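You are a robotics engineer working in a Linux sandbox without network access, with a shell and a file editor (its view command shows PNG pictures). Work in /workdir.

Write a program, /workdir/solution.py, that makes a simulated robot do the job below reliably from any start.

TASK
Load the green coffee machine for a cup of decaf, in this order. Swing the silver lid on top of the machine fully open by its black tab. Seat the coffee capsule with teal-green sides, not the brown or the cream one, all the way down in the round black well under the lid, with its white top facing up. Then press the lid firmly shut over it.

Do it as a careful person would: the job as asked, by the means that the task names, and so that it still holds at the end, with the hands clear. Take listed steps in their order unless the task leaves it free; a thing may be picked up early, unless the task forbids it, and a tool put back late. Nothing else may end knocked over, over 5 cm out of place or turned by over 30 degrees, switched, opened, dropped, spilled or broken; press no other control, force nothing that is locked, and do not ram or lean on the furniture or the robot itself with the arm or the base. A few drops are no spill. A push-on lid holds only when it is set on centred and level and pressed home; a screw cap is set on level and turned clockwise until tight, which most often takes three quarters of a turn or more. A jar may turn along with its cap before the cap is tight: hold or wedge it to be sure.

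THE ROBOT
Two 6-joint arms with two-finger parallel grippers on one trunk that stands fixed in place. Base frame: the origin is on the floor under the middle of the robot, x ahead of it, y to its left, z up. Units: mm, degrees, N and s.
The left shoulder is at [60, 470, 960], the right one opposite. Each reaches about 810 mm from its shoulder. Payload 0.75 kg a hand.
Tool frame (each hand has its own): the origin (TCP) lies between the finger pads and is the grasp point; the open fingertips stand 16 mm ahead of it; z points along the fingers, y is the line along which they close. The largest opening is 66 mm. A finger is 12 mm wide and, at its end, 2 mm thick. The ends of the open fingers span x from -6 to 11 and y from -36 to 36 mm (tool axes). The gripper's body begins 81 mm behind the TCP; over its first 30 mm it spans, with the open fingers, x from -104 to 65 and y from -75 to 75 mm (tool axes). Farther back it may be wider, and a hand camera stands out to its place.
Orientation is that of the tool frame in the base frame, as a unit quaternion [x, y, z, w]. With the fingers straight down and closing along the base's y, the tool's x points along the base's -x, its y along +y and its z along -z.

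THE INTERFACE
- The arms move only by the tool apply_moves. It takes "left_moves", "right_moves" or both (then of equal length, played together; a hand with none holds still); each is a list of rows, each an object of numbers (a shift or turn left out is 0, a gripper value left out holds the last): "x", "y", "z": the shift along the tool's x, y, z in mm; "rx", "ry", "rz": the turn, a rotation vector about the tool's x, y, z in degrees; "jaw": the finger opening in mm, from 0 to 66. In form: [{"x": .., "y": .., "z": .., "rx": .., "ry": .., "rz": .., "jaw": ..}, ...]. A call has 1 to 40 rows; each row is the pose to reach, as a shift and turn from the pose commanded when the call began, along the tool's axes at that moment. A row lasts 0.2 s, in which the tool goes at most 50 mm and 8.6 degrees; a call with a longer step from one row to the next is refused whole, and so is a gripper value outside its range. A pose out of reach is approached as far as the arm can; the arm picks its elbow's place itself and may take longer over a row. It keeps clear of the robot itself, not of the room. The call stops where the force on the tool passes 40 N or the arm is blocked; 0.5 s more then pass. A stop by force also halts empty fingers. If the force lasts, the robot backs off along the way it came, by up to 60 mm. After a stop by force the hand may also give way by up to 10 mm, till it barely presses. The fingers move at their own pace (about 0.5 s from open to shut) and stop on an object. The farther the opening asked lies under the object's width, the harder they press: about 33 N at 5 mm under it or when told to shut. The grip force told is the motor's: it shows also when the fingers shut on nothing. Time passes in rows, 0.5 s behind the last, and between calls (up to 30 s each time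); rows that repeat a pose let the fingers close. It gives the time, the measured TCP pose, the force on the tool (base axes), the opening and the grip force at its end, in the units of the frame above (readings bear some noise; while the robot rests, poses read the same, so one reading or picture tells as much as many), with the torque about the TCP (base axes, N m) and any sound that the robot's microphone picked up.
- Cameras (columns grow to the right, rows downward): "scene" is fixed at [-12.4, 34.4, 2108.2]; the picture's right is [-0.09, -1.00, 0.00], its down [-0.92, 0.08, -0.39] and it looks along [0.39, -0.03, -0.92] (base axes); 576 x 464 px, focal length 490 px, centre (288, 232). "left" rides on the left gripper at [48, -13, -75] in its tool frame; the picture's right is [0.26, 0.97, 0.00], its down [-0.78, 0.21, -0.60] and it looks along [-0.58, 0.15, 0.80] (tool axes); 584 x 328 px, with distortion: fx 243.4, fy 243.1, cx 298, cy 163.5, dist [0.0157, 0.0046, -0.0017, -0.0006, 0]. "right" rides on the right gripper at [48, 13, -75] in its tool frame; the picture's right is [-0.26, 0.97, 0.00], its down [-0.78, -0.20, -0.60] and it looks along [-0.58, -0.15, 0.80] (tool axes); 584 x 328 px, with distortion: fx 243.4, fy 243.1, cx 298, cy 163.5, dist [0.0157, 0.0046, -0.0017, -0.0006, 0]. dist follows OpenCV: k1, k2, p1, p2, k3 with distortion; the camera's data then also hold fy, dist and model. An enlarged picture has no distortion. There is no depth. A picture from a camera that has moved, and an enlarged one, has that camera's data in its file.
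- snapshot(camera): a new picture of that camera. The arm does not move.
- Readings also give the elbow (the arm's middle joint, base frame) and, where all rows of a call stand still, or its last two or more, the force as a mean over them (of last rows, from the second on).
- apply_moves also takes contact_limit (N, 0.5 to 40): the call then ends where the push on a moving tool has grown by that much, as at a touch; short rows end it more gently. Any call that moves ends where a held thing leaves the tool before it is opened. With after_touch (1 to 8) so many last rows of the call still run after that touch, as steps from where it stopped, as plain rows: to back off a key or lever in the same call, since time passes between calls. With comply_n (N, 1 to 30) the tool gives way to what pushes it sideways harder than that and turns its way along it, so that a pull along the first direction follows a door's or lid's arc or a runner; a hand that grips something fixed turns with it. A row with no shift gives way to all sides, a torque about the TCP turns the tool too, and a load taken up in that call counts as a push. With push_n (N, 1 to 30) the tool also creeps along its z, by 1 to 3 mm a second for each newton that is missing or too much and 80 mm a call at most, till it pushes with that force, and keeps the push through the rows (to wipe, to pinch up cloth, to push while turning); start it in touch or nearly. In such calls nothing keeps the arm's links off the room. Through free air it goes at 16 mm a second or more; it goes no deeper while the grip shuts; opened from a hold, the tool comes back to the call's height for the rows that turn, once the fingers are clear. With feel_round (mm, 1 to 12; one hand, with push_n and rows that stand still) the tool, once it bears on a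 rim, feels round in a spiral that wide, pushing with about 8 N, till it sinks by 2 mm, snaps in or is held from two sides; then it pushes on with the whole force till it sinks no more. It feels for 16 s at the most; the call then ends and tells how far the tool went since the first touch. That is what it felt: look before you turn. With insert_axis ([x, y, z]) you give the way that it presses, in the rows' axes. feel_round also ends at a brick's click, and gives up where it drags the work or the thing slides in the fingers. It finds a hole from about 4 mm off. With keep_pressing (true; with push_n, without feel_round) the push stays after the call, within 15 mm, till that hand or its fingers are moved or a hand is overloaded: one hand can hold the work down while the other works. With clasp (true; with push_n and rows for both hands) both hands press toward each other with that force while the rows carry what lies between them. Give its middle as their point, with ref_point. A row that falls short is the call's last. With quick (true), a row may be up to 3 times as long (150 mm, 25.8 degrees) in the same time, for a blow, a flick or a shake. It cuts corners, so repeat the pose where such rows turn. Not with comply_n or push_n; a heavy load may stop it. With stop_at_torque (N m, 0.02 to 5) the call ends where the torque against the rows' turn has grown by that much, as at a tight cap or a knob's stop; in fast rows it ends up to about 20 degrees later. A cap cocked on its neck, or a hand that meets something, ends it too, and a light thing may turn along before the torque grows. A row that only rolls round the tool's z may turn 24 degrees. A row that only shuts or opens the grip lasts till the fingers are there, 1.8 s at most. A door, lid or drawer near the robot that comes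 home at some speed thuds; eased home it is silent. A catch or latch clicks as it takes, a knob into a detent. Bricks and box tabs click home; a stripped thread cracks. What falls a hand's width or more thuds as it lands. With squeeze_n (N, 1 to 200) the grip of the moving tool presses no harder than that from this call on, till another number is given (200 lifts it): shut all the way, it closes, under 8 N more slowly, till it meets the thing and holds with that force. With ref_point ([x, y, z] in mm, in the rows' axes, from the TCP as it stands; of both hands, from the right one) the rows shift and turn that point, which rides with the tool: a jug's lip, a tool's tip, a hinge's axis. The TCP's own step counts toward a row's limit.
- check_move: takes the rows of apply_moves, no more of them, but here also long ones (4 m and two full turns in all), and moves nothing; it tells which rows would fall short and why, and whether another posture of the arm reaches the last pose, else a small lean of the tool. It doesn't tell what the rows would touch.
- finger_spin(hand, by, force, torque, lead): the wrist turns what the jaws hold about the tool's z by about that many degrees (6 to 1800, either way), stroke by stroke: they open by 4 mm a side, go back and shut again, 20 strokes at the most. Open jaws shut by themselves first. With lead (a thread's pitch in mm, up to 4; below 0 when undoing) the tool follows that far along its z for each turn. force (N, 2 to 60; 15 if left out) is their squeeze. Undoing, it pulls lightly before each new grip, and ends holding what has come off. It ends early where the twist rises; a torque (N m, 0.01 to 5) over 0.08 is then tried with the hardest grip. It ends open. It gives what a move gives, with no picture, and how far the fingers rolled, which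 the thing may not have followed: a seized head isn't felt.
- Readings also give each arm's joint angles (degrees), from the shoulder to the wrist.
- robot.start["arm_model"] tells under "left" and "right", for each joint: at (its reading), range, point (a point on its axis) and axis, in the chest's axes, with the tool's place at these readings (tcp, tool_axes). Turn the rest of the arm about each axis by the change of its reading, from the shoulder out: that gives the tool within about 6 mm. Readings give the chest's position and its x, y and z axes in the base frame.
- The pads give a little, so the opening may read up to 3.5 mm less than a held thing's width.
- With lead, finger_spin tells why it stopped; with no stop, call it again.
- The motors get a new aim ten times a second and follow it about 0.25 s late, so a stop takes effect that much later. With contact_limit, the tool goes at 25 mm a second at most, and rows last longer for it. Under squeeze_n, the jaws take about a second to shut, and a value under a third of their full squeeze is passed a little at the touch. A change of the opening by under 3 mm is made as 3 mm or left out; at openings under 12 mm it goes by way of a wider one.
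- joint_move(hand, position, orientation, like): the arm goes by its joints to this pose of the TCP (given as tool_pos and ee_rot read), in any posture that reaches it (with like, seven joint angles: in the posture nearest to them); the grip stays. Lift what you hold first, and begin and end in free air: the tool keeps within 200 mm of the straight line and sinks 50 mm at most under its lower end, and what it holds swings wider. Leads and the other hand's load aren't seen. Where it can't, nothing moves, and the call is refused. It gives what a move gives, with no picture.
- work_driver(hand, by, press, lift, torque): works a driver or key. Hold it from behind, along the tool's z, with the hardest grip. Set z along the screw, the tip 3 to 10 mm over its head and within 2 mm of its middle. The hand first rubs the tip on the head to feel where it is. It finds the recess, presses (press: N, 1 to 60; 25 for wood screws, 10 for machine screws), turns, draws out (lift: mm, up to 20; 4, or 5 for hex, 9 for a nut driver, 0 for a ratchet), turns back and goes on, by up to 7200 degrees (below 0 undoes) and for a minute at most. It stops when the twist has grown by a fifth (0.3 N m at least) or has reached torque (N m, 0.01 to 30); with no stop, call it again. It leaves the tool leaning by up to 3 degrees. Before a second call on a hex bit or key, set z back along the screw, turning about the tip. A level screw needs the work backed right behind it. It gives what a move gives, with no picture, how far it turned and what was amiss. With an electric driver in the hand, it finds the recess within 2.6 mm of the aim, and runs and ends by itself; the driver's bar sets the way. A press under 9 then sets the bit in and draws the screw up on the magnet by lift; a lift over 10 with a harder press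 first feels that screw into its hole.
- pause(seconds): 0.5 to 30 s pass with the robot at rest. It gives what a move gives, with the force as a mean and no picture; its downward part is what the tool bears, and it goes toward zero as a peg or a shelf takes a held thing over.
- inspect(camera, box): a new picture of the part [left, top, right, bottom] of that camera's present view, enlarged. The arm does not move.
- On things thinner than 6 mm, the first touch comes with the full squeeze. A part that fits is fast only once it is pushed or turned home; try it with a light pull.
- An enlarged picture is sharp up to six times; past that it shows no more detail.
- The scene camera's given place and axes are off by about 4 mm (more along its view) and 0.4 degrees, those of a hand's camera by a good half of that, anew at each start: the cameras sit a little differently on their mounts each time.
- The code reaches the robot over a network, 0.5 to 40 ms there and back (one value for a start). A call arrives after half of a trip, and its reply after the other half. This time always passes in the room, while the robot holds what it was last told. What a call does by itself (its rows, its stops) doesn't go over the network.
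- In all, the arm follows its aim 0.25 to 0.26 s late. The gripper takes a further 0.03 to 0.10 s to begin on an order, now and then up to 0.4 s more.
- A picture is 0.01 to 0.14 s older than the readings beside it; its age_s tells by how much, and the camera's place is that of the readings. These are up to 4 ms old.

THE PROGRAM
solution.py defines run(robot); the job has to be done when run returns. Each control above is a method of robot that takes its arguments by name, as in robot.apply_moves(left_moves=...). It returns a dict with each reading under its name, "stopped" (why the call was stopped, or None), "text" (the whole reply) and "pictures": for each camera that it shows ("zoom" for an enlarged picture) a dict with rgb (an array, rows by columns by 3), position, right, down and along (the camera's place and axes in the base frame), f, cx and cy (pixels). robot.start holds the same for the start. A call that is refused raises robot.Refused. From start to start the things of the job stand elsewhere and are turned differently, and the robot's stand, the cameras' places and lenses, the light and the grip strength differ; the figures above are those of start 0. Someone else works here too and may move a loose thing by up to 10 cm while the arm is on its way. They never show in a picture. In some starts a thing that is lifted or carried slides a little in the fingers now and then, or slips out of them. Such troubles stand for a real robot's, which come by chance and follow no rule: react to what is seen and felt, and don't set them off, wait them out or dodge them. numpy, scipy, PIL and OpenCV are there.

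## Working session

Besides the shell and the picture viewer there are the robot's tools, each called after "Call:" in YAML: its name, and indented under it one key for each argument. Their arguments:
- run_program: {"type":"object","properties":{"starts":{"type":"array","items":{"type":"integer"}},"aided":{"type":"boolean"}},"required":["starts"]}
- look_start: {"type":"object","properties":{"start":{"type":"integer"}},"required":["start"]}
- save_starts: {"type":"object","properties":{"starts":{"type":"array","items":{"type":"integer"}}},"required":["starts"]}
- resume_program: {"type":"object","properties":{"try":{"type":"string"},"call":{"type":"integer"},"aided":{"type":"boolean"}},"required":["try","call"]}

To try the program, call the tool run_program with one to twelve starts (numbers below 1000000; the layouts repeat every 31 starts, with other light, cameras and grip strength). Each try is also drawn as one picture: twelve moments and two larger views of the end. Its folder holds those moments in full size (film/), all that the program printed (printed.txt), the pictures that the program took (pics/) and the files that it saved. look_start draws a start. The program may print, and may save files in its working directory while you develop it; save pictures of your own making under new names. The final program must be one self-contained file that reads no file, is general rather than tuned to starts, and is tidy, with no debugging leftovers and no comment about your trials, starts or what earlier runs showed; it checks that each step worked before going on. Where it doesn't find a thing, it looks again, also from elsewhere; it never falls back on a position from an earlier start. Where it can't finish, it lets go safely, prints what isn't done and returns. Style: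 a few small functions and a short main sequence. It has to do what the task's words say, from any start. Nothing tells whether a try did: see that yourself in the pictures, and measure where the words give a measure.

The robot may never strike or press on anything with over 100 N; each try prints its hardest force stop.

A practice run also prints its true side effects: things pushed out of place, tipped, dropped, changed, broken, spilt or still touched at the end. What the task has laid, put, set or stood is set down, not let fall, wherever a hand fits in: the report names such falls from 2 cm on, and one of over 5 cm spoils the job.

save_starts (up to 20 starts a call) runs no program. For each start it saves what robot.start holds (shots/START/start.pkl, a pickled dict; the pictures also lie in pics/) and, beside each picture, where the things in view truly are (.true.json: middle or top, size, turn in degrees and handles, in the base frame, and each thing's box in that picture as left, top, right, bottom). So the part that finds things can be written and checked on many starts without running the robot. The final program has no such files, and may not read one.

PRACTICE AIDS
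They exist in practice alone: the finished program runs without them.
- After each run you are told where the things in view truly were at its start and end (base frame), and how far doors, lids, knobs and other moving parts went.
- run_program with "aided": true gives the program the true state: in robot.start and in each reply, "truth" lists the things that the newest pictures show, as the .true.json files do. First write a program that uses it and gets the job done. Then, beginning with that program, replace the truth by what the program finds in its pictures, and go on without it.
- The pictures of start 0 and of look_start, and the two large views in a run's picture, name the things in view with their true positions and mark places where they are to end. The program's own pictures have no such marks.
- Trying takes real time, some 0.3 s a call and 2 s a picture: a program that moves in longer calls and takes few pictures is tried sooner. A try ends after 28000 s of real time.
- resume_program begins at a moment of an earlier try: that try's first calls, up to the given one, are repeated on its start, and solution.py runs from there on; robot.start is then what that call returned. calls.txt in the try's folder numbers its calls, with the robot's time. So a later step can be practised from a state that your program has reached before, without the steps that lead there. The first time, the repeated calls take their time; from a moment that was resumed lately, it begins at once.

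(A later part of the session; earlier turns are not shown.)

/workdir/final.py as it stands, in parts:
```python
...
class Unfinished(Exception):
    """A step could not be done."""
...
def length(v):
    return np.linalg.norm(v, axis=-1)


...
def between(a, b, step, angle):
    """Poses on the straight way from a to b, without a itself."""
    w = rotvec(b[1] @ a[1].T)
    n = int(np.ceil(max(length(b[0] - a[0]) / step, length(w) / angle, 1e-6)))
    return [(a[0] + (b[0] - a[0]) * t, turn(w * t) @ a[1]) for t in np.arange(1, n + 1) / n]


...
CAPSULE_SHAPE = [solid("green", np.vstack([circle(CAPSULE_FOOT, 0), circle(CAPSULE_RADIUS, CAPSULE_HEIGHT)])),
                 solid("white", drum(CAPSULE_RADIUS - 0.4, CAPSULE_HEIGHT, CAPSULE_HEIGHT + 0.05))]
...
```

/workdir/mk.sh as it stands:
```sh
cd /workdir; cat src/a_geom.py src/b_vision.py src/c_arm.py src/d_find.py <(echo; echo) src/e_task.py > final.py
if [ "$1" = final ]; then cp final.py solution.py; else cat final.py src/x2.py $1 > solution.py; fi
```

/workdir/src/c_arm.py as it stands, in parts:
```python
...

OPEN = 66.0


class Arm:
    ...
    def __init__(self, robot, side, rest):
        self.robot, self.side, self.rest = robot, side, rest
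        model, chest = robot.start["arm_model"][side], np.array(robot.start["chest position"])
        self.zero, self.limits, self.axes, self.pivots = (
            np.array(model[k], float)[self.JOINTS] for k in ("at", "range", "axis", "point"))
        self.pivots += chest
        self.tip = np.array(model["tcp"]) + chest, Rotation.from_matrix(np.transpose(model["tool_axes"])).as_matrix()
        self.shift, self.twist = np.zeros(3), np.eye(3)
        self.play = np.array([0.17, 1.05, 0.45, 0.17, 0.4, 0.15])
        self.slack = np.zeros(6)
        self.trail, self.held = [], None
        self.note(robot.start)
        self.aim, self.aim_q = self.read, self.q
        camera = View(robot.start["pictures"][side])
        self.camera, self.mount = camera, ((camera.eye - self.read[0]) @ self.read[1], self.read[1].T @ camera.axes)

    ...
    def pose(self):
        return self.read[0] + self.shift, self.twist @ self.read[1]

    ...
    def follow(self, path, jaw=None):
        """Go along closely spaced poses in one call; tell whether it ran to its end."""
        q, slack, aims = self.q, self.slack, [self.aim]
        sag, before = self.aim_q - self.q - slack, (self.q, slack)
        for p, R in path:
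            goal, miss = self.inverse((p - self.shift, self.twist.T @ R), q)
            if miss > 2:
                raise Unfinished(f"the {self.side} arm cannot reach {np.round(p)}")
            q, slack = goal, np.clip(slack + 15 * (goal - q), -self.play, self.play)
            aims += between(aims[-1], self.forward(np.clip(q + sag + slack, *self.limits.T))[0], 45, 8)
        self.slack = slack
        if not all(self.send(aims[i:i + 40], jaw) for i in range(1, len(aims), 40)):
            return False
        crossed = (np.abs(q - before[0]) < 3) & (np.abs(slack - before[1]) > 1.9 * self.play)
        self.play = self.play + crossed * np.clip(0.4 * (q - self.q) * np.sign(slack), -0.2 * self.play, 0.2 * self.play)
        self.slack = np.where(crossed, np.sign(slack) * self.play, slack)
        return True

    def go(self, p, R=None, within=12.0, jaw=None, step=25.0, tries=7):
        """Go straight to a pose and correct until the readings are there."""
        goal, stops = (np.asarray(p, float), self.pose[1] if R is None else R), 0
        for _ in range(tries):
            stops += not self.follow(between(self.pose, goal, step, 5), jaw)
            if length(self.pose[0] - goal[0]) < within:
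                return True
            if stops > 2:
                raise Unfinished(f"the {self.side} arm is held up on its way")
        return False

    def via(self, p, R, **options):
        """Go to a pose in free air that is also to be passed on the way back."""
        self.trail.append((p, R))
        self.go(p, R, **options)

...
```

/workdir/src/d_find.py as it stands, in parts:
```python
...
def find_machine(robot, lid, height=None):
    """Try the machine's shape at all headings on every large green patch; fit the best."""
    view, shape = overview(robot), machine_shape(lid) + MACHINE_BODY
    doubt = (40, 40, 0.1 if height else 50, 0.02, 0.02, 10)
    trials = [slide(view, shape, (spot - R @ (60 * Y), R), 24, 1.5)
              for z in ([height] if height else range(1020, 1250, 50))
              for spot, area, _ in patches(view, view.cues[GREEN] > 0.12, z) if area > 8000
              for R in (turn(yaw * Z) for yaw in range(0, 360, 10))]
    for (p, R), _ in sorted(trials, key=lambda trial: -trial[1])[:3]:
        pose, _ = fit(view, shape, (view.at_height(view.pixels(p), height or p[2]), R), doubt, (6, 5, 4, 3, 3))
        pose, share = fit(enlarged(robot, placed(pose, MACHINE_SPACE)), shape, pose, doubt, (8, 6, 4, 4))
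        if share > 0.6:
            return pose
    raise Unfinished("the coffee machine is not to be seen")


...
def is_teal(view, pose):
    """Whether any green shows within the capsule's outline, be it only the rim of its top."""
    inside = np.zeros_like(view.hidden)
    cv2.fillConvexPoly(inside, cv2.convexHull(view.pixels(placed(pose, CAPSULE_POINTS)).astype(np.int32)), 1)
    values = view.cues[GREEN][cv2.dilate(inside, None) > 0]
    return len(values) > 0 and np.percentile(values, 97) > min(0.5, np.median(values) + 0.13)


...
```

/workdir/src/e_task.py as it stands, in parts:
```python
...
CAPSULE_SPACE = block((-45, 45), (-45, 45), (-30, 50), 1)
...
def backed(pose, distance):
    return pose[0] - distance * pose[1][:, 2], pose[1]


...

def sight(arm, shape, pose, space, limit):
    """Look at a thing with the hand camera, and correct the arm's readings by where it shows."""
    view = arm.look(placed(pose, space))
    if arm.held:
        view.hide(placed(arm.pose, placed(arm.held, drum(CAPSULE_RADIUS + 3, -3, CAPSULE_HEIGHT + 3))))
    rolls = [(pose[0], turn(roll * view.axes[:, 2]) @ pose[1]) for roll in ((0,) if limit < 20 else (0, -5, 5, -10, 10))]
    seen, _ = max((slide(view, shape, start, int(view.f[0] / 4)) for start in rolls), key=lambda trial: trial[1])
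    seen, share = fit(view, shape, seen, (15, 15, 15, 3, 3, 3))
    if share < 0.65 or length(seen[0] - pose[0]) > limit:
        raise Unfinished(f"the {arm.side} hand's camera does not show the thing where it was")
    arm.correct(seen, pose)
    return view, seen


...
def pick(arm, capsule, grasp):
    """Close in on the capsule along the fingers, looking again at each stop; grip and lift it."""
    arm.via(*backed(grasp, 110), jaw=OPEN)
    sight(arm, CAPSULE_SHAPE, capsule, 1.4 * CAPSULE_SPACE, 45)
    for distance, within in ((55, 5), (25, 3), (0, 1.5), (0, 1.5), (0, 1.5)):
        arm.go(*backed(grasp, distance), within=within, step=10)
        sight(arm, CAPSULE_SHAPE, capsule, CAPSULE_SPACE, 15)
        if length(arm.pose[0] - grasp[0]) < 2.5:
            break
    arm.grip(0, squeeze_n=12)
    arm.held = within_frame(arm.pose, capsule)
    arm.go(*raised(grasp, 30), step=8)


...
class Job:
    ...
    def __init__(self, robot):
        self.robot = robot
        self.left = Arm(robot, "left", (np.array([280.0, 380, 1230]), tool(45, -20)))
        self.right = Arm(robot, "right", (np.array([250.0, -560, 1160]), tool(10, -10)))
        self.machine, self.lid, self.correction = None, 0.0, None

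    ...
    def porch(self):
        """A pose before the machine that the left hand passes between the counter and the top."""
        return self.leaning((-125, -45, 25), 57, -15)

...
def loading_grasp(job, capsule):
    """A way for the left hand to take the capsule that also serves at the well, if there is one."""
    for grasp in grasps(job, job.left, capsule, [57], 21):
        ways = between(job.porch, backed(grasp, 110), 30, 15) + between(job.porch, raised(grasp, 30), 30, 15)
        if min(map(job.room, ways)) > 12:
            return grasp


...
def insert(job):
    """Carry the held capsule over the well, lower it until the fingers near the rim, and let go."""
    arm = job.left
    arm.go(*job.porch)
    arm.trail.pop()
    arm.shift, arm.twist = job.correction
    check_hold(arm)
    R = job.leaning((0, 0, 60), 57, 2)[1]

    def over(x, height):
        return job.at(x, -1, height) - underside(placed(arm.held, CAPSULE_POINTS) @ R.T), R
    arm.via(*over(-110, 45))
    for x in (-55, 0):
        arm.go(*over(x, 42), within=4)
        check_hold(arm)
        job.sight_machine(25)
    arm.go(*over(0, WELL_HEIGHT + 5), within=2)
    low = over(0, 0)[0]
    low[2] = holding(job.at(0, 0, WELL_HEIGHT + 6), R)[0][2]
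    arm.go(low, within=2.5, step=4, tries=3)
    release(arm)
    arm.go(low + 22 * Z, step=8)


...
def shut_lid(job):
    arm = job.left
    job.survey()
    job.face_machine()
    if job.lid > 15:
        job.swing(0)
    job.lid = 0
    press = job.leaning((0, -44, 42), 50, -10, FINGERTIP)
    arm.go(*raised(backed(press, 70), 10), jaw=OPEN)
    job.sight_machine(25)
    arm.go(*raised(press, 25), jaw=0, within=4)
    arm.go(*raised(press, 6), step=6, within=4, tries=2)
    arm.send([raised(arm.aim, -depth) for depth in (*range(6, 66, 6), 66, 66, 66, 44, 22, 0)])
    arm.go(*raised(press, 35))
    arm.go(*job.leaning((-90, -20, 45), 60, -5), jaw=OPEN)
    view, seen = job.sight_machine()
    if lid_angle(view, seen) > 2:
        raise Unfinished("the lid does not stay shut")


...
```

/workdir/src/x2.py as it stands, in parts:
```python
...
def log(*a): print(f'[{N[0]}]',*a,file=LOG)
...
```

Call:
run_program:
  starts: [22,21,8]
  aided: true

```text
start 22: the program ran to its end; ended at 86 s after 93 calls; force stops 1, the hardest at 40 N; side effects: none; picture: runs/013_start22/film.png
truly, at the start (base frame, mm): coffee machine lid middle [440.0, 51.0, 1173.0], turned to -0.0 degrees (shut 0.0, open 100.0); decaf coffee capsule middle [504.0, -280.0, 948.0], turned 5.0 degrees; coffee machine capsule well top [440.0, 55.0, 1136.0], turned 0.0 degrees; coffee machine plug middle [340.0, 323.0, 1026.0], turned 0.0 degrees; coffee machine cord middle [356.0, 277.0, 951.0]; coffee machine small cup key middle [410.0, 170.0, 1138.0], slid to -0.0 (shut 0.0, open 2.0); coffee machine large cup key middle [470.0, 170.0, 1138.0], slid to -0.0 (shut 0.0, open 2.0); coffee machine middle [497.0, 105.0, 1052.0], turned 0.0 degrees; stirring spoon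 middle [480.0, -160.0, 940.0], turned -165.0 degrees; coffee machine tank middle [568.0, 170.0, 1034.0], turned 0.0 degrees; milk frother plug middle [680.0, 323.0, 1026.0], turned 0.0 degrees
truly, at the end (base frame, mm): coffee machine lid middle [440.0, 51.0, 1173.0], turned to -0.0 degrees (shut 0.0, open 100.0); decaf coffee capsule middle [504.0, -280.0, 948.0], turned 5.0 degrees; coffee machine capsule well top [440.0, 55.0, 1136.0], turned 0.0 degrees; coffee machine plug middle [340.0, 323.0, 1026.0], turned 0.0 degrees; coffee machine small cup key middle [410.0, 170.0, 1138.0], slid to -0.0 (shut 0.0, open 2.0); coffee machine large cup key middle [470.0, 170.0, 1138.0], slid to -0.0 (shut 0.0, open 2.0); coffee machine cord middle [356.0, 277.0, 951.0]; coffee machine middle [497.0, 105.0, 1052.0], turned 0.0 degrees; coffee machine tank middle [568.0, 170.0, 1034.0], turned 0.0 degrees
truly, parts that move: coffee machine lid turns from 0 (shut) to 100 (open) degrees: -0 at the start, -0 to 100 on the way, -0 at the end; coffee machine small cup key slides from 0 (shut) to 2 (open) mm: -0 at the start, -0 to -0 on the way, -0 at the end; coffee machine large cup key slides from 0 (shut) to 2 (open) mm: -0 at the start, -0 to -0 on the way, -0 at the end; milk frother start key slides from 0 (shut) to 2 (open) mm: -0 at the start, -0 to -0 on the way, -0 at the end
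The machine is loaded and shut.

start 21: the program ran to its end; ended at 95 s after 101 calls; force stops 1, the hardest at 40 N; side effects: none; picture: runs/013_start21/film.png
truly, at the start (base frame, mm): coffee machine lid middle [590.0, 201.0, 1173.0], turned to -0.0 degrees (shut 0.0, open 100.0); decaf coffee capsule middle [495.0, -244.0, 948.0], turned 170.0 degrees; coffee machine capsule well top [590.0, 205.0, 1136.0], turned 0.0 degrees; coffee machine plug middle [490.0, 473.0, 1026.0], turned 0.0 degrees; coffee machine cord middle [506.0, 427.0, 951.0]; coffee machine small cup key middle [560.0, 320.0, 1138.0], slid to -0.0 (shut 0.0, open 2.0); coffee machine large cup key middle [620.0, 320.0, 1138.0], slid to -0.0 (shut 0.0, open 2.0); coffee machine middle [647.0, 255.0, 1052.0], turned 0.0 degrees
truly, at the end (base frame, mm): coffee machine lid middle [590.0, 202.0, 1173.0], turned to -0.0 degrees (shut 0.0, open 100.0); decaf coffee capsule middle [495.0, -244.0, 948.0], turned 170.0 degrees; coffee machine capsule well top [590.0, 205.0, 1136.0], turned 0.0 degrees; coffee machine small cup key middle [560.0, 321.0, 1138.0], slid to -0.0 (shut 0.0, open 2.0); coffee machine plug middle [490.0, 473.0, 1026.0], turned 0.0 degrees; coffee machine large cup key middle [620.0, 320.0, 1138.0], slid to -0.0 (shut 0.0, open 2.0); coffee machine cord middle [506.0, 427.0, 951.0]; coffee machine middle [647.0, 255.0, 1052.0], turned 0.0 degrees
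truly, parts that move: coffee machine lid turns from 0 (shut) to 100 (open) degrees: -0 at the start, -0 to 100 on the way, -0 at the end; coffee machine small cup key slides from 0 (shut) to 2 (open) mm: -0 at the start, -0 to -0 on the way, -0 at the end; coffee machine large cup key slides from 0 (shut) to 2 (open) mm: -0 at the start, -0 to -0 on the way, -0 at the end
shut_lid: the left hand's camera does not show the thing where it was
The machine is loaded and shut.

start 8: the program ran to its end; ended at 93 s after 96 calls; force stops 1, the hardest at 40 N; side effects: none; picture: runs/013_start8/film.png
truly, at the start (base frame, mm): coffee machine lid middle [490.0, 51.0, 1173.0], turned to -0.0 degrees (shut 0.0, open 100.0); decaf coffee capsule middle [380.0, -367.0, 948.0], turned -143.0 degrees; coffee machine capsule well top [490.0, 55.0, 1136.0], turned 0.0 degrees; coffee machine plug middle [390.0, 323.0, 1026.0], turned 0.0 degrees; coffee machine cord middle [406.0, 277.0, 951.0]; coffee machine small cup key middle [460.0, 170.0, 1138.0], slid to -0.0 (shut 0.0, open 2.0); coffee machine large cup key middle [520.0, 170.0, 1138.0], slid to -0.0 (shut 0.0, open 2.0); coffee machine middle [547.0, 105.0, 1052.0], turned 0.0 degrees; stirring spoon middle [530.0, -160.0, 940.0], turned -165.0 degrees
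truly, at the end (base frame, mm): coffee machine lid middle [488.0, 51.0, 1173.0], turned to -0.0 degrees (shut 0.0, open 100.0); decaf coffee capsule middle [380.0, -367.0, 948.0], turned -143.0 degrees; coffee machine capsule well top [488.0, 55.0, 1136.0], turned -1.0 degrees; coffee machine plug middle [390.0, 323.0, 1026.0], turned 0.0 degrees; coffee machine small cup key middle [459.0, 170.0, 1138.0], slid to -0.0 (shut 0.0, open 2.0); coffee machine cord middle [406.0, 277.0, 951.0]; coffee machine large cup key middle [519.0, 170.0, 1138.0], slid to -0.0 (shut 0.0, open 2.0); coffee machine middle [546.0, 105.0, 1052.0], turned -1.0 degrees
truly, parts that move: coffee machine lid turns from 0 (shut) to 100 (open) degrees: -0 at the start, -0 to 100 on the way, -0 at the end; coffee machine small cup key slides from 0 (shut) to 2 (open) mm: -0 at the start, -0 to -0 on the way, -0 at the end; coffee machine large cup key slides from 0 (shut) to 2 (open) mm: -0 at the start, -0 to -0 on the way, -0 at the end; milk frother start key slides from 0 (shut) to 2 (open) mm: -0 at the start, -0 to -0 on the way, -0 at the end
The machine is loaded and shut.
```

```bash
cd /workdir; cut -c1-130 runs/013_start22/log.txt | sed 's/cap \[[^]]*\] t[0-9]* //'; for s in 21 8; do echo == $s; grep -v -E "at_tab|lid_angle" runs/013_start$s/log.txt | sed 's/cap \[[^]]*\] t[0-9]* //' | cut -c1-130; done; echo == 17; grep -B4 -A3 "stopped in" runs/012_start17/log.txt | cut -c1-140
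```

```text
[5] lid_angle 0.0 | lid -0.0 W [440, 55, 1136]
[5] survey 0.76 [ 442.1   47.4 1130. ] yaw 0.1 lid 0.0 | lid -0.0 W [440, 55, 1136]
[8] sight left 0.83 shift [ 14.7   5.9 -15.6] twist [1.3 2.4 4.4] | lid -0.0 W [440, 55, 1136]
[9]    at_tab 0 100 now [-117.7    8.2   73.3] |  t0 lid -0.0 W [440, 55, 1136]
[11] sight left 0.86 shift [ 12.9  11.4 -10.2] twist [0.4 1.1 3.9] | lid -0.0 W [440, 55, 1136]
[12]    at_tab 0 55 now [-111.6  -44.4   53.1] |  t0 lid -0.0 W [440, 55, 1136]
[14] sight left 0.89 shift [19.3 10.  -9.9] twist [-0.6  1.8  4.5] | lid -0.0 W [440, 55, 1136]
[15]    at_tab 0 35 now [-63.2 -49.1  47.2] |  t0 lid -0.0 W [440, 55, 1136]
[17]    at_tab 0 0 now [-48.  -50.   42.2] |  t0 lid -0.0 W [440, 55, 1136]
[19]    at_tab 15 0 now [-13.8 -48.2  38.9] |  t0 lid -0.0 W [440, 55, 1136]
[21]    at_tab 31 0 now [-13.4 -45.8  62.4] |  t0 lid 10.1 W [440, 55, 1136]
[23]    at_tab 46 0 now [-15.  -36.9  80.8] |  t0 lid 23.1 
[25]    at_tab 61 0 now [-14.1 -20.7 103.1] |  t0 lid 40.8 
[27]    at_tab 76 0 now [-14.6   0.5 117.8] |  t0 lid 57.4 
[29]    at_tab 92 0 now [-15.   20.2 126.3] |  t0 lid 71.5 
[31]    at_tab 107 0 now [-14.6  45.4 128.8] |  t0 lid 87.6 W [440, 55, 1136]
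[33]    at_tab 100 0 now [-15.7  65.3 123.2] |  t0 lid 100.0 W [440, 55, 1136]
[35]    at_tab 100 60 now [-11.2  61.3 123.3] |  t0 lid 100.0 W [440, 55, 1136]
[37]    at_tab 100 100 now [-74.5  68.  127.8] |  t0 lid 100.0 W [440, 55, 1136]
[44] lid_angle 101.0 | lid 100.0 W [440, 55, 1136]
[44] survey 0.73 [ 442.    47.1 1130. ] yaw 0.1 lid 101.0 | lid 100.0 W [440, 55, 1136]
[47] lid_angle 101.0 | lid 100.0 W [440, 55, 1136]
[47] survey 0.74 [ 442.1   46.8 1130. ] yaw 0.1 lid 101.0 | lid 100.0 W [440, 55, 1136]
[50] sight left 0.73 shift [ 14.5   5.4 -14.1] twist [1.5 2.9 4.2] | lid 100.0 W [440, 55, 1136]
[51]    at_tab 101 100 now [-118.9   13.    77. ] |  t0 lid 100.0 W [440, 55, 1136]
[53] sight left 1.0 shift [  7.8  14.1 -11. ] twist [-2.1  2.3  3.4] | lid 100.0 W [440, 55, 1136]
[54]    at_tab 101 55 now [-119.    85.4  125.2] |  t0 lid 100.0 W [440, 55, 1136]
[57]      go left [ 373.4  113.4 1253.7] [4.3, 4.9, 3.0] [0.87, 0.54]
[58] sight left 1.0 shift [ 11.9  12.3 -10.8] twist [-2.3  2.7  3.3] | lid 100.0 W [440, 55, 1136]
[59]    at_tab 101 35 now [-63.7  64.3 120.9] |  t0 lid 100.0 W [440, 55, 1136]
[61]    at_tab 101 0 now [-48.3  64.8 124.7] |  t0 lid 100.0 W [440, 55, 1136]
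[63]    at_tab 86 0 now [-14.9  58.  125.2] |  t0 lid 100.0 W [440, 55, 1136]
[65]    at_tab 70 0 now [-13.5  35.2 127.2] |  t0 lid 88.2 W [440, 55, 1136]
[67]    at_tab 55 0 now [-13.9  10.9 121.2] |  t0 lid 72.3 
[69]    at_tab 39 0 now [-13.6  -9.2 110. ] |  t0 lid 57.5 
[71]    at_tab 24 0 now [-13.4 -28.8  95.3] |  t0 lid 41.7 
[73]    at_tab 8 0 now [-14.2 -40.5  73.7] |  t0 lid 26.7 
[75]    at_tab -7 0 now [-13.3 -48.7  50.8] |  t0 lid 11.6 
[76]    ! apply_moves stopped None heard click
[77]    at_tab 0 0 now [-14.3 -48.6  31. ] |  t0 lid -0.0 W [440, 55, 1136]
[79]    at_tab 0 60 now [-14.  -49.1  36.8] |  t0 lid -0.0 W [440, 55, 1136]
[81]    at_tab 0 100 now [-73.2 -51.8  38.1] |  t0 lid -0.0 W [440, 55, 1136]
[84] sight left 0.93 shift [ 17.2   5.8 -15.7] twist [0.7 2.4 4.1] | lid -0.0 W [440, 55, 1136]
[87]    ! apply_moves stopped stopped in row 13 (left hand): the force on the tool passed its limit at 40 N (the readings are from
[90] sight left 0.86 shift [ 17.    6.9 -14.1] twist [0.8 2.3 4. ] | lid -0.0 W [440, 55, 1136]
[90] lid_angle 0.0 | lid -0.0 W [440, 55, 1136]
== 21
[5] survey 0.9 [ 585.6  202.5 1133.8] yaw 0.0 lid 0.0 | lid -0.0 W [590, 205, 1136]
[8] sight left 0.75 shift [ -8.2   5.  -14.8] twist [-8.9  5.3  4.2] | lid -0.0 W [590, 205, 1136]
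[11] sight left 0.96 shift [ -5.5  25.2 -18.3] twist [-8.1  4.4  4.4] | lid -0.0 W [590, 205, 1136]
[14] sight left 0.99 shift [  0.7  26.1 -17.9] twist [-9.4  5.3  3.1] | lid -0.0 W [590, 205, 1136]
[21]      go left [ 571.6  157.  1195.5] [18.7, 14.2] [1.44, 0.45]
[45] survey 0.91 [ 585.5  202.5 1133.8] yaw -0.0 lid 100.0 | lid 100.0 W [590, 205, 1136]
[48] survey 0.91 [ 585.5  202.5 1133.8] yaw -0.0 lid 100.0 | lid 100.0 W [590, 205, 1136]
[51] sight FAILS the left hand's camera does not show the thing where it was 0.64 lid 100.0 W [590, 205, 1136]
[56] survey 0.91 [ 585.5  202.4 1133.8] yaw -0.0 lid 100.0 | lid 100.0 W [590, 205, 1136]
[59] sight left 0.66 shift [-11.6   1.7 -19.9] twist [-8.6  2.5  5.2] | lid 100.0 W [590, 205, 1136]
[62] sight left 0.81 shift [ -3.8  24.2 -16.5] twist [-14.7   3.2  -0.1] | lid 100.0 W [590, 205, 1136]
[65] sight left 1.0 shift [ -2.   22.7 -15.8] twist [-13.2   3.6   1.5] | lid 100.0 W [590, 205, 1136]
[83]    ! apply_moves stopped None heard click
[84]      go left [ 571.5  154.  1160.9] [7.1, 7.3] [1.01, 0.42]
[86]    ! apply_moves stopped stopped in row 2 (left hand): the held thing left the tool; the commanded pose is now the measured o
[92] sight left 0.94 shift [ -5.1   5.1 -13. ] twist [-8.4  4.3  2.5] | lid -0.0 W [590, 205, 1136]
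[95]    ! apply_moves stopped stopped in row 13 (left hand): the force on the tool passed its limit at 40 N (the readings are from
[98] sight left 0.87 shift [ -3.1  10.1 -15.4] twist [-9.5  5.3  4. ] | lid -0.0 W [590, 205, 1136]
== 8
[5] survey 0.85 [ 488.    58.8 1138.5] yaw 0.2 lid 0.0 | lid -0.0 W [490, 55, 1136]
[8] sight left 0.86 shift [-1.7  0.8 -0.6] twist [0.5 0.6 1.3] | lid -0.0 W [490, 55, 1136]
[11] sight left 0.94 shift [-7.   3.5 -4.1] twist [1.9 0.4 0.6] | lid -0.0 W [490, 55, 1136]
[14] sight left 0.92 shift [ 0.2  2.8 -4.4] twist [0.7 0.7 1.1] | lid -0.0 W [490, 55, 1136]
[44] survey 0.84 [ 487.7   58.6 1138.5] yaw 0.1 lid 100.0 | lid 100.0 W [490, 55, 1136]
[47] survey 0.84 [ 487.7   58.6 1138.5] yaw 0.1 lid 100.0 | lid 100.0 W [490, 55, 1136]
[50] sight left 0.75 shift [-2.5 -1.2  0.9] twist [0.8 0.7 2. ] | lid 100.0 W [490, 55, 1136]
[53] sight left 0.96 shift [-10.7  -3.2  -0.4] twist [-0.2  1.   5.2] | lid 100.0 W [490, 55, 1136]
[57]      go left [ 419.1  123.6 1262.6] [5.0, 5.0, 1.3] [0.99, 0.41]
[58] sight left 0.97 shift [-5.3  3.7  0.6] twist [0.7 0.3 2.4] | lid 100.0 W [490, 55, 1136]
[76]    ! apply_moves stopped None heard click
[77]      go left [ 473.7   10.1 1165.5] [8.0, 7.8] [0.99, 0.28]
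[86] sight left 0.88 shift [ 1.1  3.1 -0.3] twist [0.1 0.5 0.6] | lid -0.0 W [488, 55, 1136]
[89]      go left [ 472.9   17.2 1191.9] [4.5, 4.9] [1.14, 0.4]
[90]    ! apply_moves stopped stopped in row 13 (left hand): the force on the tool passed its limit at 40 N (the readings are from
[93] sight left 0.84 shift [2.3 2.2 0.3] twist [0.2 0.7 1. ] | lid -0.0 W [488, 55, 1136]
== 17
[73]      go left [481.   40.8 968.8] [9.2, 8.4, 7.2, 7.0, 6.7, 4.2, 6.6] [1.11, 0.5]
[74] sight left 0.99 shift [-13.1   6.9   3.3] twist [-1.6  6.4  0.4] | cap [483, 30, 948] t0 lid 100.0 W [590, 205, 1136]
[81]      go left [481.   40.8 968.8] [23.0, 26.9, 12.9, 13.8, 23.6, 27.4, 24.9] [1.31, 0.38]
[82] sight left 0.99 shift [-11.1   1.7  11.9] twist [-2.4  6.   0.2] | cap [486, 33, 948] t0 lid 100.0 W [590, 205, 1136]
[88]    ! apply_moves stopped stopped in row 2 (left hand): the force on the tool passed its limit at 51 N (the readings are from after the 
[89]      go left [481.   40.8 968.8] [16.7, 18.0, 18.2, 20.4, 17.7, 'STOP', 5.2] [1.31, 0.4]
[90] sight left 0.97 shift [-12.7   0.6   8.7] twist [-2.   7.5  0.4] | cap [486, 33, 948] t0 lid 100.0 W [590, 205, 1136]
[92] pick left gap 32.2 in hand [2.5 1.9 8.9] axis [-0.82, -0.02, -0.58] est [488.2  41.5 993.8]
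```

```bash
cd /workdir; python3 - <<'E'
s=open('src/c_arm.py').read()
a=s.index('    def go(self'); b=s.index('    def via(')
s=s[:a]+'''    def go(self, p, R=None, within=12.0, jaw=None, step=25.0, tries=6):
        """Go straight to a pose and correct until the readings are there; tell whether they are.
        The corrections are kept small, so that a hand that is held up does not push hard."""
        goal, stops, misses = (p, self.pose[1] if R is None else R), 0, []
        while len(misses) < tries and sum(misses[1:]) < 20:
            if self.follow(between(self.pose, goal, step, 5), jaw):
                misses.append(length(self.pose[0] - p))
                if misses[-1] < within:
                    return True
            elif (stops := stops + 1) > 2:
                raise Unfinished(f"the {self.side} arm is held up on its way")
        return False

'''+s[b:]
s=s.replace('''        self.play = self.play + crossed * np.clip(0.4 * (q - self.q) * np.sign(slack), -0.2 * self.play, 0.2 * self.play)
''','''        lag = crossed * np.clip(0.4 * (q - self.q) * np.sign(slack), -0.2 * self.play, 0.2 * self.play)
        self.play = np.clip(self.play + lag, 0.6 * PLAY, 1.5 * PLAY)
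''').replace('''        self.play = np.array([0.17, 1.05, 0.45, 0.17, 0.4, 0.15])
        self.slack = np.zeros(6)
''','''        self.play, self.slack = PLAY, np.zeros(6)
''').replace("OPEN = 66.0\n","OPEN = 66.0\nPLAY = np.array([0.17, 1.05, 0.45, 0.17, 0.4, 0.15])\n")
open('src/c_arm.py','w').write(s)

s=open('src/e_task.py').read()
s=s.replace("def sight(arm, shape, pose, space, limit):","def sight(arm, shape, pose, space, limit, sway=3):")
s=s.replace("(15, 15, 15, 3, 3, 3))\n    if share < 0.65","(15, 15, 15, sway, sway, sway))\n    if share < 0.55")
s=s.replace('''    sight(arm, CAPSULE_SHAPE, capsule, 1.4 * CAPSULE_SPACE, 45)
    for distance, within in ((55, 5), (25, 3), (0, 1.5), (0, 1.5), (0, 1.5)):
        arm.go(*backed(grasp, distance), within=within, step=10)
        sight(arm, CAPSULE_SHAPE, capsule, CAPSULE_SPACE, 15)
        if length(arm.pose[0] - grasp[0]) < 2.5:
            break
''','''    if not is_teal(*sight(arm, CAPSULE_SHAPE, capsule, 1.4 * CAPSULE_SPACE, 45, 5)):
        raise Unfinished("this capsule is not the teal one")
    for distance, within, sway in ((60, 5, 2), (25, 3, 0.3), (0, 2, 0.3), (0, 2, 0.3)):
        arm.go(*backed(grasp, distance), within=within, step=10)
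        sight(arm, CAPSULE_SHAPE, capsule, CAPSULE_SPACE, 15, sway)
        if length(arm.pose[0] - grasp[0]) < 2.5:
            break
    if length(arm.pose[0] - grasp[0]) > 5:
        raise Unfinished(f"the {arm.side} hand does not get to the capsule")
''')
s=s.replace("[57], 21)","[54], 21)").replace("(-125, -45, 25), 57, -15","(-125, -45, 25), 54, -15").replace("(0, 0, 60), 57, 2","(0, 0, 60), 54, 2")
s=s.replace("(*range(6, 66, 6), 66, 66, 66, 44, 22, 0)","(*range(6, 48, 6), 48, 48, 48, 48, 32, 16, 0)")
s=s.replace("self.machine, self.lid, self.correction = None, 0.0, None","self.machine, self.lid, self.correction = None, 0.0, (np.zeros(3), np.eye(3))")
open('src/e_task.py','w').write(s)
s=open('src/d_find.py').read()
s=s.replace("min(0.5, np.median(values) + 0.13)","min(0.3, np.median(values) + 0.13)").replace("if share > 0.6:\n            return pose","if share > 0.55:\n            return pose")
open('src/d_find.py','w').write(s)
E
cat > lg.sh <<'E'
# lg.sh run-number: short digest of the logs
for d in /workdir/runs/$1_start*; do echo "== $(basename $d)"; grep -E "FAILS|stopped stopped|thud|release left|STOP|go .*\[.*[0-9][0-9]\.[0-9]\] \[" $d/log.txt | sed 's/(the readings.*//; s/the commanded.*//; s/lid 100.0 W.*//' | cut -c1-${2:-150}; done
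E
bash mk.sh
```

```text
(no output)
```

Call:
run_program:
  starts: [17,21,22,1,2,4,5,6]
  aided: true

```text
start 17: the program ran to its end; ended at 160 s after 136 calls; force stops 0; side effects: none; picture: runs/014_start17/film.png
truly, at the start (base frame, mm): coffee machine lid middle [590.0, 201.0, 1173.0], turned to -0.0 degrees (shut 0.0, open 100.0); decaf coffee capsule middle [482.0, -130.0, 948.0], turned -156.0 degrees; coffee machine capsule well top [590.0, 205.0, 1136.0], turned 0.0 degrees; coffee machine plug middle [490.0, 473.0, 1026.0], turned 0.0 degrees; coffee machine cord middle [506.0, 427.0, 951.0]; coffee machine small cup key middle [560.0, 320.0, 1138.0], slid to -0.0 (shut 0.0, open 2.0); coffee machine large cup key middle [620.0, 320.0, 1138.0], slid to -0.0 (shut 0.0, open 2.0); coffee machine middle [647.0, 255.0, 1052.0], turned 0.0 degrees
truly, at the end (base frame, mm): coffee machine lid middle [590.0, 201.0, 1173.0], turned to -0.0 degrees (shut 0.0, open 100.0); coffee machine capsule well top [590.0, 205.0, 1136.0], turned 0.0 degrees; coffee machine small cup key middle [560.0, 320.0, 1138.0], slid to -0.0 (shut 0.0, open 2.0); coffee machine plug middle [490.0, 473.0, 1026.0], turned 0.0 degrees; coffee machine large cup key middle [620.0, 320.0, 1138.0], slid to -0.0 (shut 0.0, open 2.0); coffee machine cord middle [506.0, 427.0, 951.0]; coffee machine middle [647.0, 255.0, 1052.0], turned 0.0 degrees
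truly, parts that move: coffee machine lid turns from 0 (shut) to 100 (open) degrees: -0 at the start, -0 to 100 on the way, -0 at the end; coffee machine small cup key slides from 0 (shut) to 2 (open) mm: -0 at the start, -0 to -0 on the way, -0 at the end; coffee machine large cup key slides from 0 (shut) to 2 (open) mm: -0 at the start, -0 to -0 on the way, -0 at the end
The machine is loaded and shut.

start 21: the program ran to its end; ended at 181 s after 154 calls; force stops 0; side effects: none; picture: runs/014_start21/film.png
truly, at the start (base frame, mm): coffee machine lid middle [590.0, 201.0, 1173.0], turned to -0.0 degrees (shut 0.0, open 100.0); decaf coffee capsule middle [495.0, -244.0, 948.0], turned 170.0 degrees; coffee machine capsule well top [590.0, 205.0, 1136.0], turned 0.0 degrees; coffee machine plug middle [490.0, 473.0, 1026.0], turned 0.0 degrees; coffee machine cord middle [506.0, 427.0, 951.0]; coffee machine small cup key middle [560.0, 320.0, 1138.0], slid to -0.0 (shut 0.0, open 2.0); coffee machine large cup key middle [620.0, 320.0, 1138.0], slid to -0.0 (shut 0.0, open 2.0); coffee machine middle [647.0, 255.0, 1052.0], turned 0.0 degrees
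truly, at the end (base frame, mm): coffee machine lid middle [588.0, 201.0, 1173.0], turned to -0.0 degrees (shut 0.0, open 100.0); coffee machine capsule well top [588.0, 205.0, 1136.0], turned -1.0 degrees; coffee machine small cup key middle [559.0, 321.0, 1138.0], slid to -0.0 (shut 0.0, open 2.0); coffee machine plug middle [490.0, 473.0, 1026.0], turned 0.0 degrees; coffee machine large cup key middle [619.0, 320.0, 1138.0], slid to -0.0 (shut 0.0, open 2.0); coffee machine cord middle [506.0, 427.0, 951.0]; coffee machine middle [646.0, 255.0, 1052.0], turned -1.0 degrees
truly, parts that move: coffee machine lid turns from 0 (shut) to 100 (open) degrees: -0 at the start, -0 to 100 on the way, -0 at the end; coffee machine small cup key slides from 0 (shut) to 2 (open) mm: -0 at the start, -0 to -0 on the way, -0 at the end; coffee machine large cup key slides from 0 (shut) to 2 (open) mm: -0 at the start, -0 to -0 on the way, -0 at the end
load_capsule: the right hand's camera does not show the thing where it was
The machine is loaded and shut.

start 22: the program ran to its end; ended at 138 s after 248 calls; force stops 0; side effects: none; picture: runs/014_start22/film.png
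truly, at the start (base frame, mm): coffee machine lid middle [440.0, 51.0, 1173.0], turned to -0.0 degrees (shut 0.0, open 100.0); decaf coffee capsule middle [504.0, -280.0, 948.0], turned 5.0 degrees; coffee machine capsule well top [440.0, 55.0, 1136.0], turned 0.0 degrees; coffee machine plug middle [340.0, 323.0, 1026.0], turned 0.0 degrees; coffee machine cord middle [356.0, 277.0, 951.0]; coffee machine small cup key middle [410.0, 170.0, 1138.0], slid to -0.0 (shut 0.0, open 2.0); coffee machine large cup key middle [470.0, 170.0, 1138.0], slid to -0.0 (shut 0.0, open 2.0); coffee machine middle [497.0, 105.0, 1052.0], turned 0.0 degrees; stirring spoon middle [480.0, -160.0, 940.0], turned -165.0 degrees; coffee machine tank middle [568.0, 170.0, 1034.0], turned 0.0 degrees; milk frother plug middle [680.0, 323.0, 1026.0], turned 0.0 degrees
truly, at the end (base frame, mm): coffee machine lid middle [448.0, 110.0, 1217.0], turned to 100.0 degrees (shut 0.0, open 100.0); decaf coffee capsule middle [445.0, 60.0, 1152.0], turned 110.0 degrees; coffee machine capsule well top [447.0, 61.0, 1136.0], turned -1.0 degrees; coffee machine plug middle [340.0, 323.0, 1026.0], turned 0.0 degrees; coffee machine small cup key middle [419.0, 177.0, 1138.0], slid to -0.0 (shut 0.0, open 2.0); coffee machine large cup key middle [479.0, 176.0, 1138.0], slid to -0.0 (shut 0.0, open 2.0); coffee machine cord middle [361.0, 279.0, 951.0]; coffee machine middle [505.0, 110.0, 1052.0], turned -1.0 degrees; coffee machine tank middle [577.0, 174.0, 1034.0], turned -1.0 degrees
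truly, parts that move: coffee machine lid turns from 0 (shut) to 100 (open) degrees: -0 at the start, -0 to 100 on the way, 100 at the end; coffee machine small cup key slides from 0 (shut) to 2 (open) mm: -0 at the start, -0 to -0 on the way, -0 at the end; coffee machine large cup key slides from 0 (shut) to 2 (open) mm: -0 at the start, -0 to -0 on the way, -0 at the end; milk frother start key slides from 0 (shut) to 2 (open) mm: -0 at the start, -0 to -0 on the way, -0 at the end
load_capsule: the teal capsule is not to be seen
load_capsule: the teal capsule is not to be seen
load_capsule: the teal capsule is not to be seen
load_capsule: the teal capsule is not to be seen
load_capsule: the teal capsule is not to be seen
load_capsule: the teal capsule is not to be seen
Not done: seat the capsule, shut the lid

start 1: the program ran to its end; ended at 161 s after 136 calls; force stops 0; side effects: none; picture: runs/014_start1/film.png
truly, at the start (base frame, mm): coffee machine lid middle [490.0, 101.0, 1173.0], turned to -0.0 degrees (shut 0.0, open 100.0); decaf coffee capsule middle [336.0, -245.0, 948.0], turned 151.0 degrees; coffee machine capsule well top [490.0, 105.0, 1136.0], turned 0.0 degrees; coffee machine plug middle [390.0, 373.0, 1026.0], turned 0.0 degrees; coffee machine cord middle [406.0, 327.0, 951.0]; coffee machine small cup key middle [460.0, 220.0, 1138.0], slid to -0.0 (shut 0.0, open 2.0); coffee machine large cup key middle [520.0, 220.0, 1138.0], slid to -0.0 (shut 0.0, open 2.0); coffee machine middle [547.0, 155.0, 1052.0], turned 0.0 degrees; coffee machine tank middle [618.0, 220.0, 1034.0], turned 0.0 degrees
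truly, at the end (base frame, mm): coffee machine lid middle [490.0, 101.0, 1173.0], turned to -0.0 degrees (shut 0.0, open 100.0); decaf coffee capsule middle [493.0, 104.0, 1148.0], turned -157.0 degrees; coffee machine capsule well top [490.0, 105.0, 1136.0], turned 0.0 degrees; coffee machine plug middle [390.0, 373.0, 1026.0], turned 0.0 degrees; coffee machine small cup key middle [460.0, 219.0, 1138.0], slid to -0.0 (shut 0.0, open 2.0); coffee machine large cup key middle [520.0, 220.0, 1138.0], slid to -0.0 (shut 0.0, open 2.0); coffee machine cord middle [406.0, 326.0, 951.0]; coffee machine middle [548.0, 155.0, 1052.0], turned 0.0 degrees; coffee machine tank middle [618.0, 220.0, 1034.0], turned 0.0 degrees
truly, parts that move: coffee machine lid turns from 0 (shut) to 100 (open) degrees: -0 at the start, -0 to 100 on the way, -0 at the end; coffee machine small cup key slides from 0 (shut) to 2 (open) mm: -0 at the start, -0 to -0 on the way, -0 at the end; coffee machine large cup key slides from 0 (shut) to 2 (open) mm: -0 at the start, -0 to -0 on the way, -0 at the end; milk frother start key slides from 0 (shut) to 2 (open) mm: -0 at the start, -0 to -0 on the way, -0 at the end
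The machine is loaded and shut.

start 2: the program ran to its end; ended at 157 s after 135 calls; force stops 0; side effects: none; picture: runs/014_start2/film.png
truly, at the start (base frame, mm): coffee machine lid middle [490.0, 101.0, 1173.0], turned to -0.0 degrees (shut 0.0, open 100.0); decaf coffee capsule middle [367.0, -278.0, 948.0], turned -142.0 degrees; coffee machine capsule well top [490.0, 105.0, 1136.0], turned 0.0 degrees; coffee machine plug middle [390.0, 373.0, 1026.0], turned 0.0 degrees; coffee machine cord middle [406.0, 327.0, 951.0]; coffee machine small cup key middle [460.0, 220.0, 1138.0], slid to -0.0 (shut 0.0, open 2.0); coffee machine large cup key middle [520.0, 220.0, 1138.0], slid to -0.0 (shut 0.0, open 2.0); coffee machine middle [547.0, 155.0, 1052.0], turned 0.0 degrees; coffee machine tank middle [618.0, 220.0, 1034.0], turned 0.0 degrees
truly, at the end (base frame, mm): coffee machine lid middle [490.0, 101.0, 1173.0], turned to -0.0 degrees (shut 0.0, open 100.0); decaf coffee capsule middle [490.0, 102.0, 1148.0], turned -72.0 degrees; coffee machine capsule well top [490.0, 104.0, 1136.0], turned 0.0 degrees; coffee machine plug middle [390.0, 373.0, 1026.0], turned 0.0 degrees; coffee machine small cup key middle [460.0, 219.0, 1138.0], slid to -0.0 (shut 0.0, open 2.0); coffee machine large cup key middle [520.0, 219.0, 1138.0], slid to -0.0 (shut 0.0, open 2.0); coffee machine cord middle [406.0, 326.0, 951.0]; coffee machine middle [548.0, 154.0, 1052.0], turned 0.0 degrees; coffee machine tank middle [618.0, 220.0, 1034.0], turned 0.0 degrees
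truly, parts that move: coffee machine lid turns from 0 (shut) to 100 (open) degrees: -0 at the start, -0 to 100 on the way, -0 at the end; coffee machine small cup key slides from 0 (shut) to 2 (open) mm: -0 at the start, -0 to -0 on the way, -0 at the end; coffee machine large cup key slides from 0 (shut) to 2 (open) mm: -0 at the start, -0 to -0 on the way, -0 at the end; milk frother start key slides from 0 (shut) to 2 (open) mm: -0 at the start, -0 to -0 on the way, -0 at the end
The machine is loaded and shut.

start 4: the program ran to its end; ended at 163 s after 135 calls; force stops 0; side effects: none; picture: runs/014_start4/film.png
truly, at the start (base frame, mm): coffee machine lid middle [440.0, 51.0, 1173.0], turned to -0.0 degrees (shut 0.0, open 100.0); decaf coffee capsule middle [299.0, -308.0, 948.0], turned 1.0 degrees; coffee machine capsule well top [440.0, 55.0, 1136.0], turned 0.0 degrees; coffee machine plug middle [340.0, 323.0, 1026.0], turned 0.0 degrees; coffee machine cord middle [356.0, 277.0, 951.0]; coffee machine small cup key middle [410.0, 170.0, 1138.0], slid to -0.0 (shut 0.0, open 2.0); coffee machine large cup key middle [470.0, 170.0, 1138.0], slid to -0.0 (shut 0.0, open 2.0); coffee machine middle [497.0, 105.0, 1052.0], turned 0.0 degrees; stirring spoon middle [480.0, -160.0, 940.0], turned -165.0 degrees; coffee machine tank middle [568.0, 170.0, 1034.0], turned 0.0 degrees; milk frother plug middle [680.0, 323.0, 1026.0], turned 0.0 degrees
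truly, at the end (base frame, mm): coffee machine lid middle [438.0, 53.0, 1173.0], turned to -0.0 degrees (shut 0.0, open 100.0); decaf coffee capsule middle [443.0, 59.0, 1148.0], turned 66.0 degrees; coffee machine capsule well top [438.0, 57.0, 1136.0], turned -1.0 degrees; coffee machine plug middle [340.0, 323.0, 1026.0], turned 0.0 degrees; coffee machine small cup key middle [409.0, 172.0, 1138.0], slid to -0.0 (shut 0.0, open 2.0); coffee machine large cup key middle [469.0, 172.0, 1138.0], slid to -0.0 (shut 0.0, open 2.0); coffee machine cord middle [356.0, 278.0, 951.0]; coffee machine middle [496.0, 106.0, 1052.0], turned -1.0 degrees; coffee machine tank middle [567.0, 170.0, 1034.0], turned -1.0 degrees
truly, parts that move: coffee machine lid turns from 0 (shut) to 100 (open) degrees: -0 at the start, -0 to 100 on the way, -0 at the end; coffee machine small cup key slides from 0 (shut) to 2 (open) mm: -0 at the start, -0 to -0 on the way, -0 at the end; coffee machine large cup key slides from 0 (shut) to 2 (open) mm: -0 at the start, -0 to -0 on the way, -0 at the end; milk frother start key slides from 0 (shut) to 2 (open) mm: -0 at the start, -0 to -0 on the way, -0 at the end
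The machine is loaded and shut.

start 5: the program ran to its end; ended at 163 s after 138 calls; force stops 0; side effects: none; picture: runs/014_start5/film.png
truly, at the start (base frame, mm): coffee machine lid middle [440.0, 51.0, 1173.0], turned to -0.0 degrees (shut 0.0, open 100.0); decaf coffee capsule middle [302.0, -275.0, 948.0], turned 95.0 degrees; coffee machine capsule well top [440.0, 55.0, 1136.0], turned 0.0 degrees; coffee machine plug middle [340.0, 323.0, 1026.0], turned 0.0 degrees; coffee machine cord middle [356.0, 277.0, 951.0]; coffee machine small cup key middle [410.0, 170.0, 1138.0], slid to -0.0 (shut 0.0, open 2.0); coffee machine large cup key middle [470.0, 170.0, 1138.0], slid to -0.0 (shut 0.0, open 2.0); coffee machine middle [497.0, 105.0, 1052.0], turned 0.0 degrees; stirring spoon middle [480.0, -160.0, 940.0], turned -165.0 degrees; coffee machine tank middle [568.0, 170.0, 1034.0], turned 0.0 degrees; milk frother plug middle [680.0, 323.0, 1026.0], turned 0.0 degrees
truly, at the end (base frame, mm): coffee machine lid middle [439.0, 52.0, 1173.0], turned to -0.0 degrees (shut 0.0, open 100.0); decaf coffee capsule middle [443.0, 58.0, 1148.0], turned 152.0 degrees; coffee machine capsule well top [439.0, 56.0, 1136.0], turned 0.0 degrees; coffee machine plug middle [340.0, 323.0, 1026.0], turned 0.0 degrees; coffee machine small cup key middle [410.0, 171.0, 1138.0], slid to -0.0 (shut 0.0, open 2.0); coffee machine large cup key middle [470.0, 171.0, 1138.0], slid to -0.0 (shut 0.0, open 2.0); coffee machine cord middle [356.0, 277.0, 951.0]; coffee machine middle [497.0, 106.0, 1052.0], turned 0.0 degrees; coffee machine tank middle [568.0, 170.0, 1034.0], turned 0.0 degrees
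truly, parts that move: coffee machine lid turns from 0 (shut) to 100 (open) degrees: -0 at the start, -0 to 100 on the way, -0 at the end; coffee machine small cup key slides from 0 (shut) to 2 (open) mm: -0 at the start, -0 to -0 on the way, -0 at the end; coffee machine large cup key slides from 0 (shut) to 2 (open) mm: -0 at the start, -0 to -0 on the way, -0 at the end; milk frother start key slides from 0 (shut) to 2 (open) mm: -0 at the start, -0 to -0 on the way, -0 at the end
The machine is loaded and shut.

start 6: the program ran to its end; ended at 161 s after 133 calls; force stops 0; side effects: none; picture: runs/014_start6/film.png
truly, at the start (base frame, mm): coffee machine lid middle [440.0, 51.0, 1173.0], turned to -0.0 degrees (shut 0.0, open 100.0); decaf coffee capsule middle [391.0, -305.0, 948.0], turned 141.0 degrees; coffee machine capsule well top [440.0, 55.0, 1136.0], turned 0.0 degrees; coffee machine plug middle [340.0, 323.0, 1026.0], turned 0.0 degrees; coffee machine cord middle [356.0, 277.0, 951.0]; coffee machine small cup key middle [410.0, 170.0, 1138.0], slid to -0.0 (shut 0.0, open 2.0); coffee machine large cup key middle [470.0, 170.0, 1138.0], slid to -0.0 (shut 0.0, open 2.0); coffee machine middle [497.0, 105.0, 1052.0], turned 0.0 degrees; stirring spoon middle [480.0, -160.0, 940.0], turned -165.0 degrees; coffee machine tank middle [568.0, 170.0, 1034.0], turned 0.0 degrees; milk frother plug middle [680.0, 323.0, 1026.0], turned 0.0 degrees
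truly, at the end (base frame, mm): coffee machine lid middle [438.0, 54.0, 1173.0], turned to -0.0 degrees (shut 0.0, open 100.0); coffee machine capsule well top [438.0, 57.0, 1136.0], turned -1.0 degrees; coffee machine plug middle [340.0, 323.0, 1026.0], turned 0.0 degrees; coffee machine small cup key middle [409.0, 173.0, 1138.0], slid to -0.0 (shut 0.0, open 2.0); coffee machine large cup key middle [469.0, 172.0, 1138.0], slid to -0.0 (shut 0.0, open 2.0); coffee machine cord middle [356.0, 278.0, 951.0]; coffee machine middle [496.0, 107.0, 1052.0], turned -1.0 degrees; coffee machine tank middle [567.0, 171.0, 1034.0], turned -1.0 degrees
truly, parts that move: coffee machine lid turns from 0 (shut) to 100 (open) degrees: -0 at the start, -0 to 100 on the way, -0 at the end; coffee machine small cup key slides from 0 (shut) to 2 (open) mm: -0 at the start, -0 to -0 on the way, -0 at the end; coffee machine large cup key slides from 0 (shut) to 2 (open) mm: -0 at the start, -0 to -0 on the way, -0 at the end
The machine is loaded and shut.
```

```bash
cd /workdir; bash lg.sh 014
```

```text
== 014_start1
[46]      go right [ 343.6 -257.9  956.3] [3.3, 2.8, 2.2, 0.7] [0.73, 0.37]
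[90] release left gap 33.7 in hand [10.3 -0.8 11.1] axis [-0.81, 0.01, -0.58] est [ 500.4   95.1 1161.1] | cap [491, 103, 1166] t6 lid 100.0 
[113]      go left [ 451.1  160.8 1253.8] [4.9, 2.6, 1.2] [0.86, 0.36]
== 014_start17
[16]      go left [ 576.6  163.2 1204.2] [18.3, 14.8] [1.25, 0.45]
[75]      go left [482.   41.2 969.1] [2.3, 2.3, 2.4, 1.3] [1.11, 0.62]
[91] release left gap 33.2 in hand [ 9.2  0.3 12.8] axis [-0.81, -0.0, -0.59] est [ 592.   207.4 1171. ] | cap [591, 205, 1164] t4 lid 99.9 
[120]      go left [ 576.3  159.8 1168.2] [8.6, 8.1] [0.84, 0.38]
[121]    ! apply_moves stopped stopped in row 2 (left hand): the held thing left the tool; 
== 014_start2
[89]      go left [ 484.4  104.7 1201.1] [4.3, 3.2, 1.8] [1.02, 0.39]
[91] release left gap 33.1 in hand [ 8.1  0.5 15.3] axis [-0.8, -0.01, -0.6] est [ 493.2  104.2 1164.6] | cap [489, 102, 1164] t5 lid 98.4 
== 014_start21
[16]      go left [ 571.6  157.  1195.5] [17.9, 15.3] [1.47, 0.45]
[41] sight FAILS the right hand's camera does not show the thing where it was 0.2 cap [525, -312, 948] t0 
[41] pick FAILS the right hand's camera does not show the thing where it was 0.2 cap [525, -312, 948] t0 
[68]      go right [475.9  22.1 957.7] [4.6, 4.4] [1.19, 0.5]
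[89]      go left [460.   47.8 976.4] [4.0, 3.0, 0.9] [1.11, 0.4]
[107] release left gap 33.0 in hand [13.3  1.2 12.8] axis [-0.81, 0.0, -0.58] est [ 584.2  202.5 1161.8] | cap [589, 208, 1163] t3 lid 100.0 
[138]      go left [ 571.2  154.4 1160.9] [7.8, 7.7] [0.92, 0.38]
== 014_start22
[45]      go right [ 503.1 -293.5  956.8] [2.1, 2.4, 1.4] [1.13, 0.47]
[93]      go left [ 436.8   46.2 1173.3] [14.6, 6.9, 6.3] [1.37, 0.52]
[94] release left gap 35.7 in hand [11.5 -0.5 10.3] axis [-0.77, -0.02, -0.64] est [ 437.3   41.9 1156.9] | cap [443, 57, 1167] t41 
[126] find_capsule FAILS the teal capsule is not to be seen 0.28 cap [445, 60, 1152] t85 
[152] find_capsule FAILS the teal capsule is not to be seen 0.39 cap [445, 60, 1152] t85 
[176] find_capsule FAILS the teal capsule is not to be seen 0.41 cap [445, 60, 1152] t85 
[201] find_capsule FAILS the teal capsule is not to be seen 0.4 cap [445, 60, 1152] t85 
[224] find_capsule FAILS the teal capsule is not to be seen 0.13 cap [445, 60, 1152] t85 
[248] find_capsule FAILS the teal capsule is not to be seen 0.36 cap [445, 60, 1152] t85 
== 014_start4
[16]      go left [ 424.9   10.4 1198.6] [18.2, 11.2] [1.07, 0.43]
[89]      go left [ 431.3   54.2 1180.3] [5.4, 5.5, 5.5] [1.19, 0.35]
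[90] release left gap 32.8 in hand [ 9.4 -0.1 11.3] axis [-0.8, -0.01, -0.6] est [ 437.3   54.5 1172.7] | cap [442, 59, 1170] t12 lid 100.0 
== 014_start5
[95] release left gap 33.3 in hand [ 6.6 -0.3 13.6] axis [-0.81, -0.01, -0.59] est [ 437.9   44.4 1180.9] | cap [443, 58, 1167] t14 
== 014_start6
[88] release left gap 33.2 in hand [ 9.7 -2.3 10. ] axis [-0.77, -0.0, -0.63] est [ 431.8   56.7 1180.1] | cap [444, 58, 1165] t13 lid 100.0 
[108]      go left [ 363.5  126.7 1272.9] [4.5, 4.5, 0.8] [1.03, 0.52]
```

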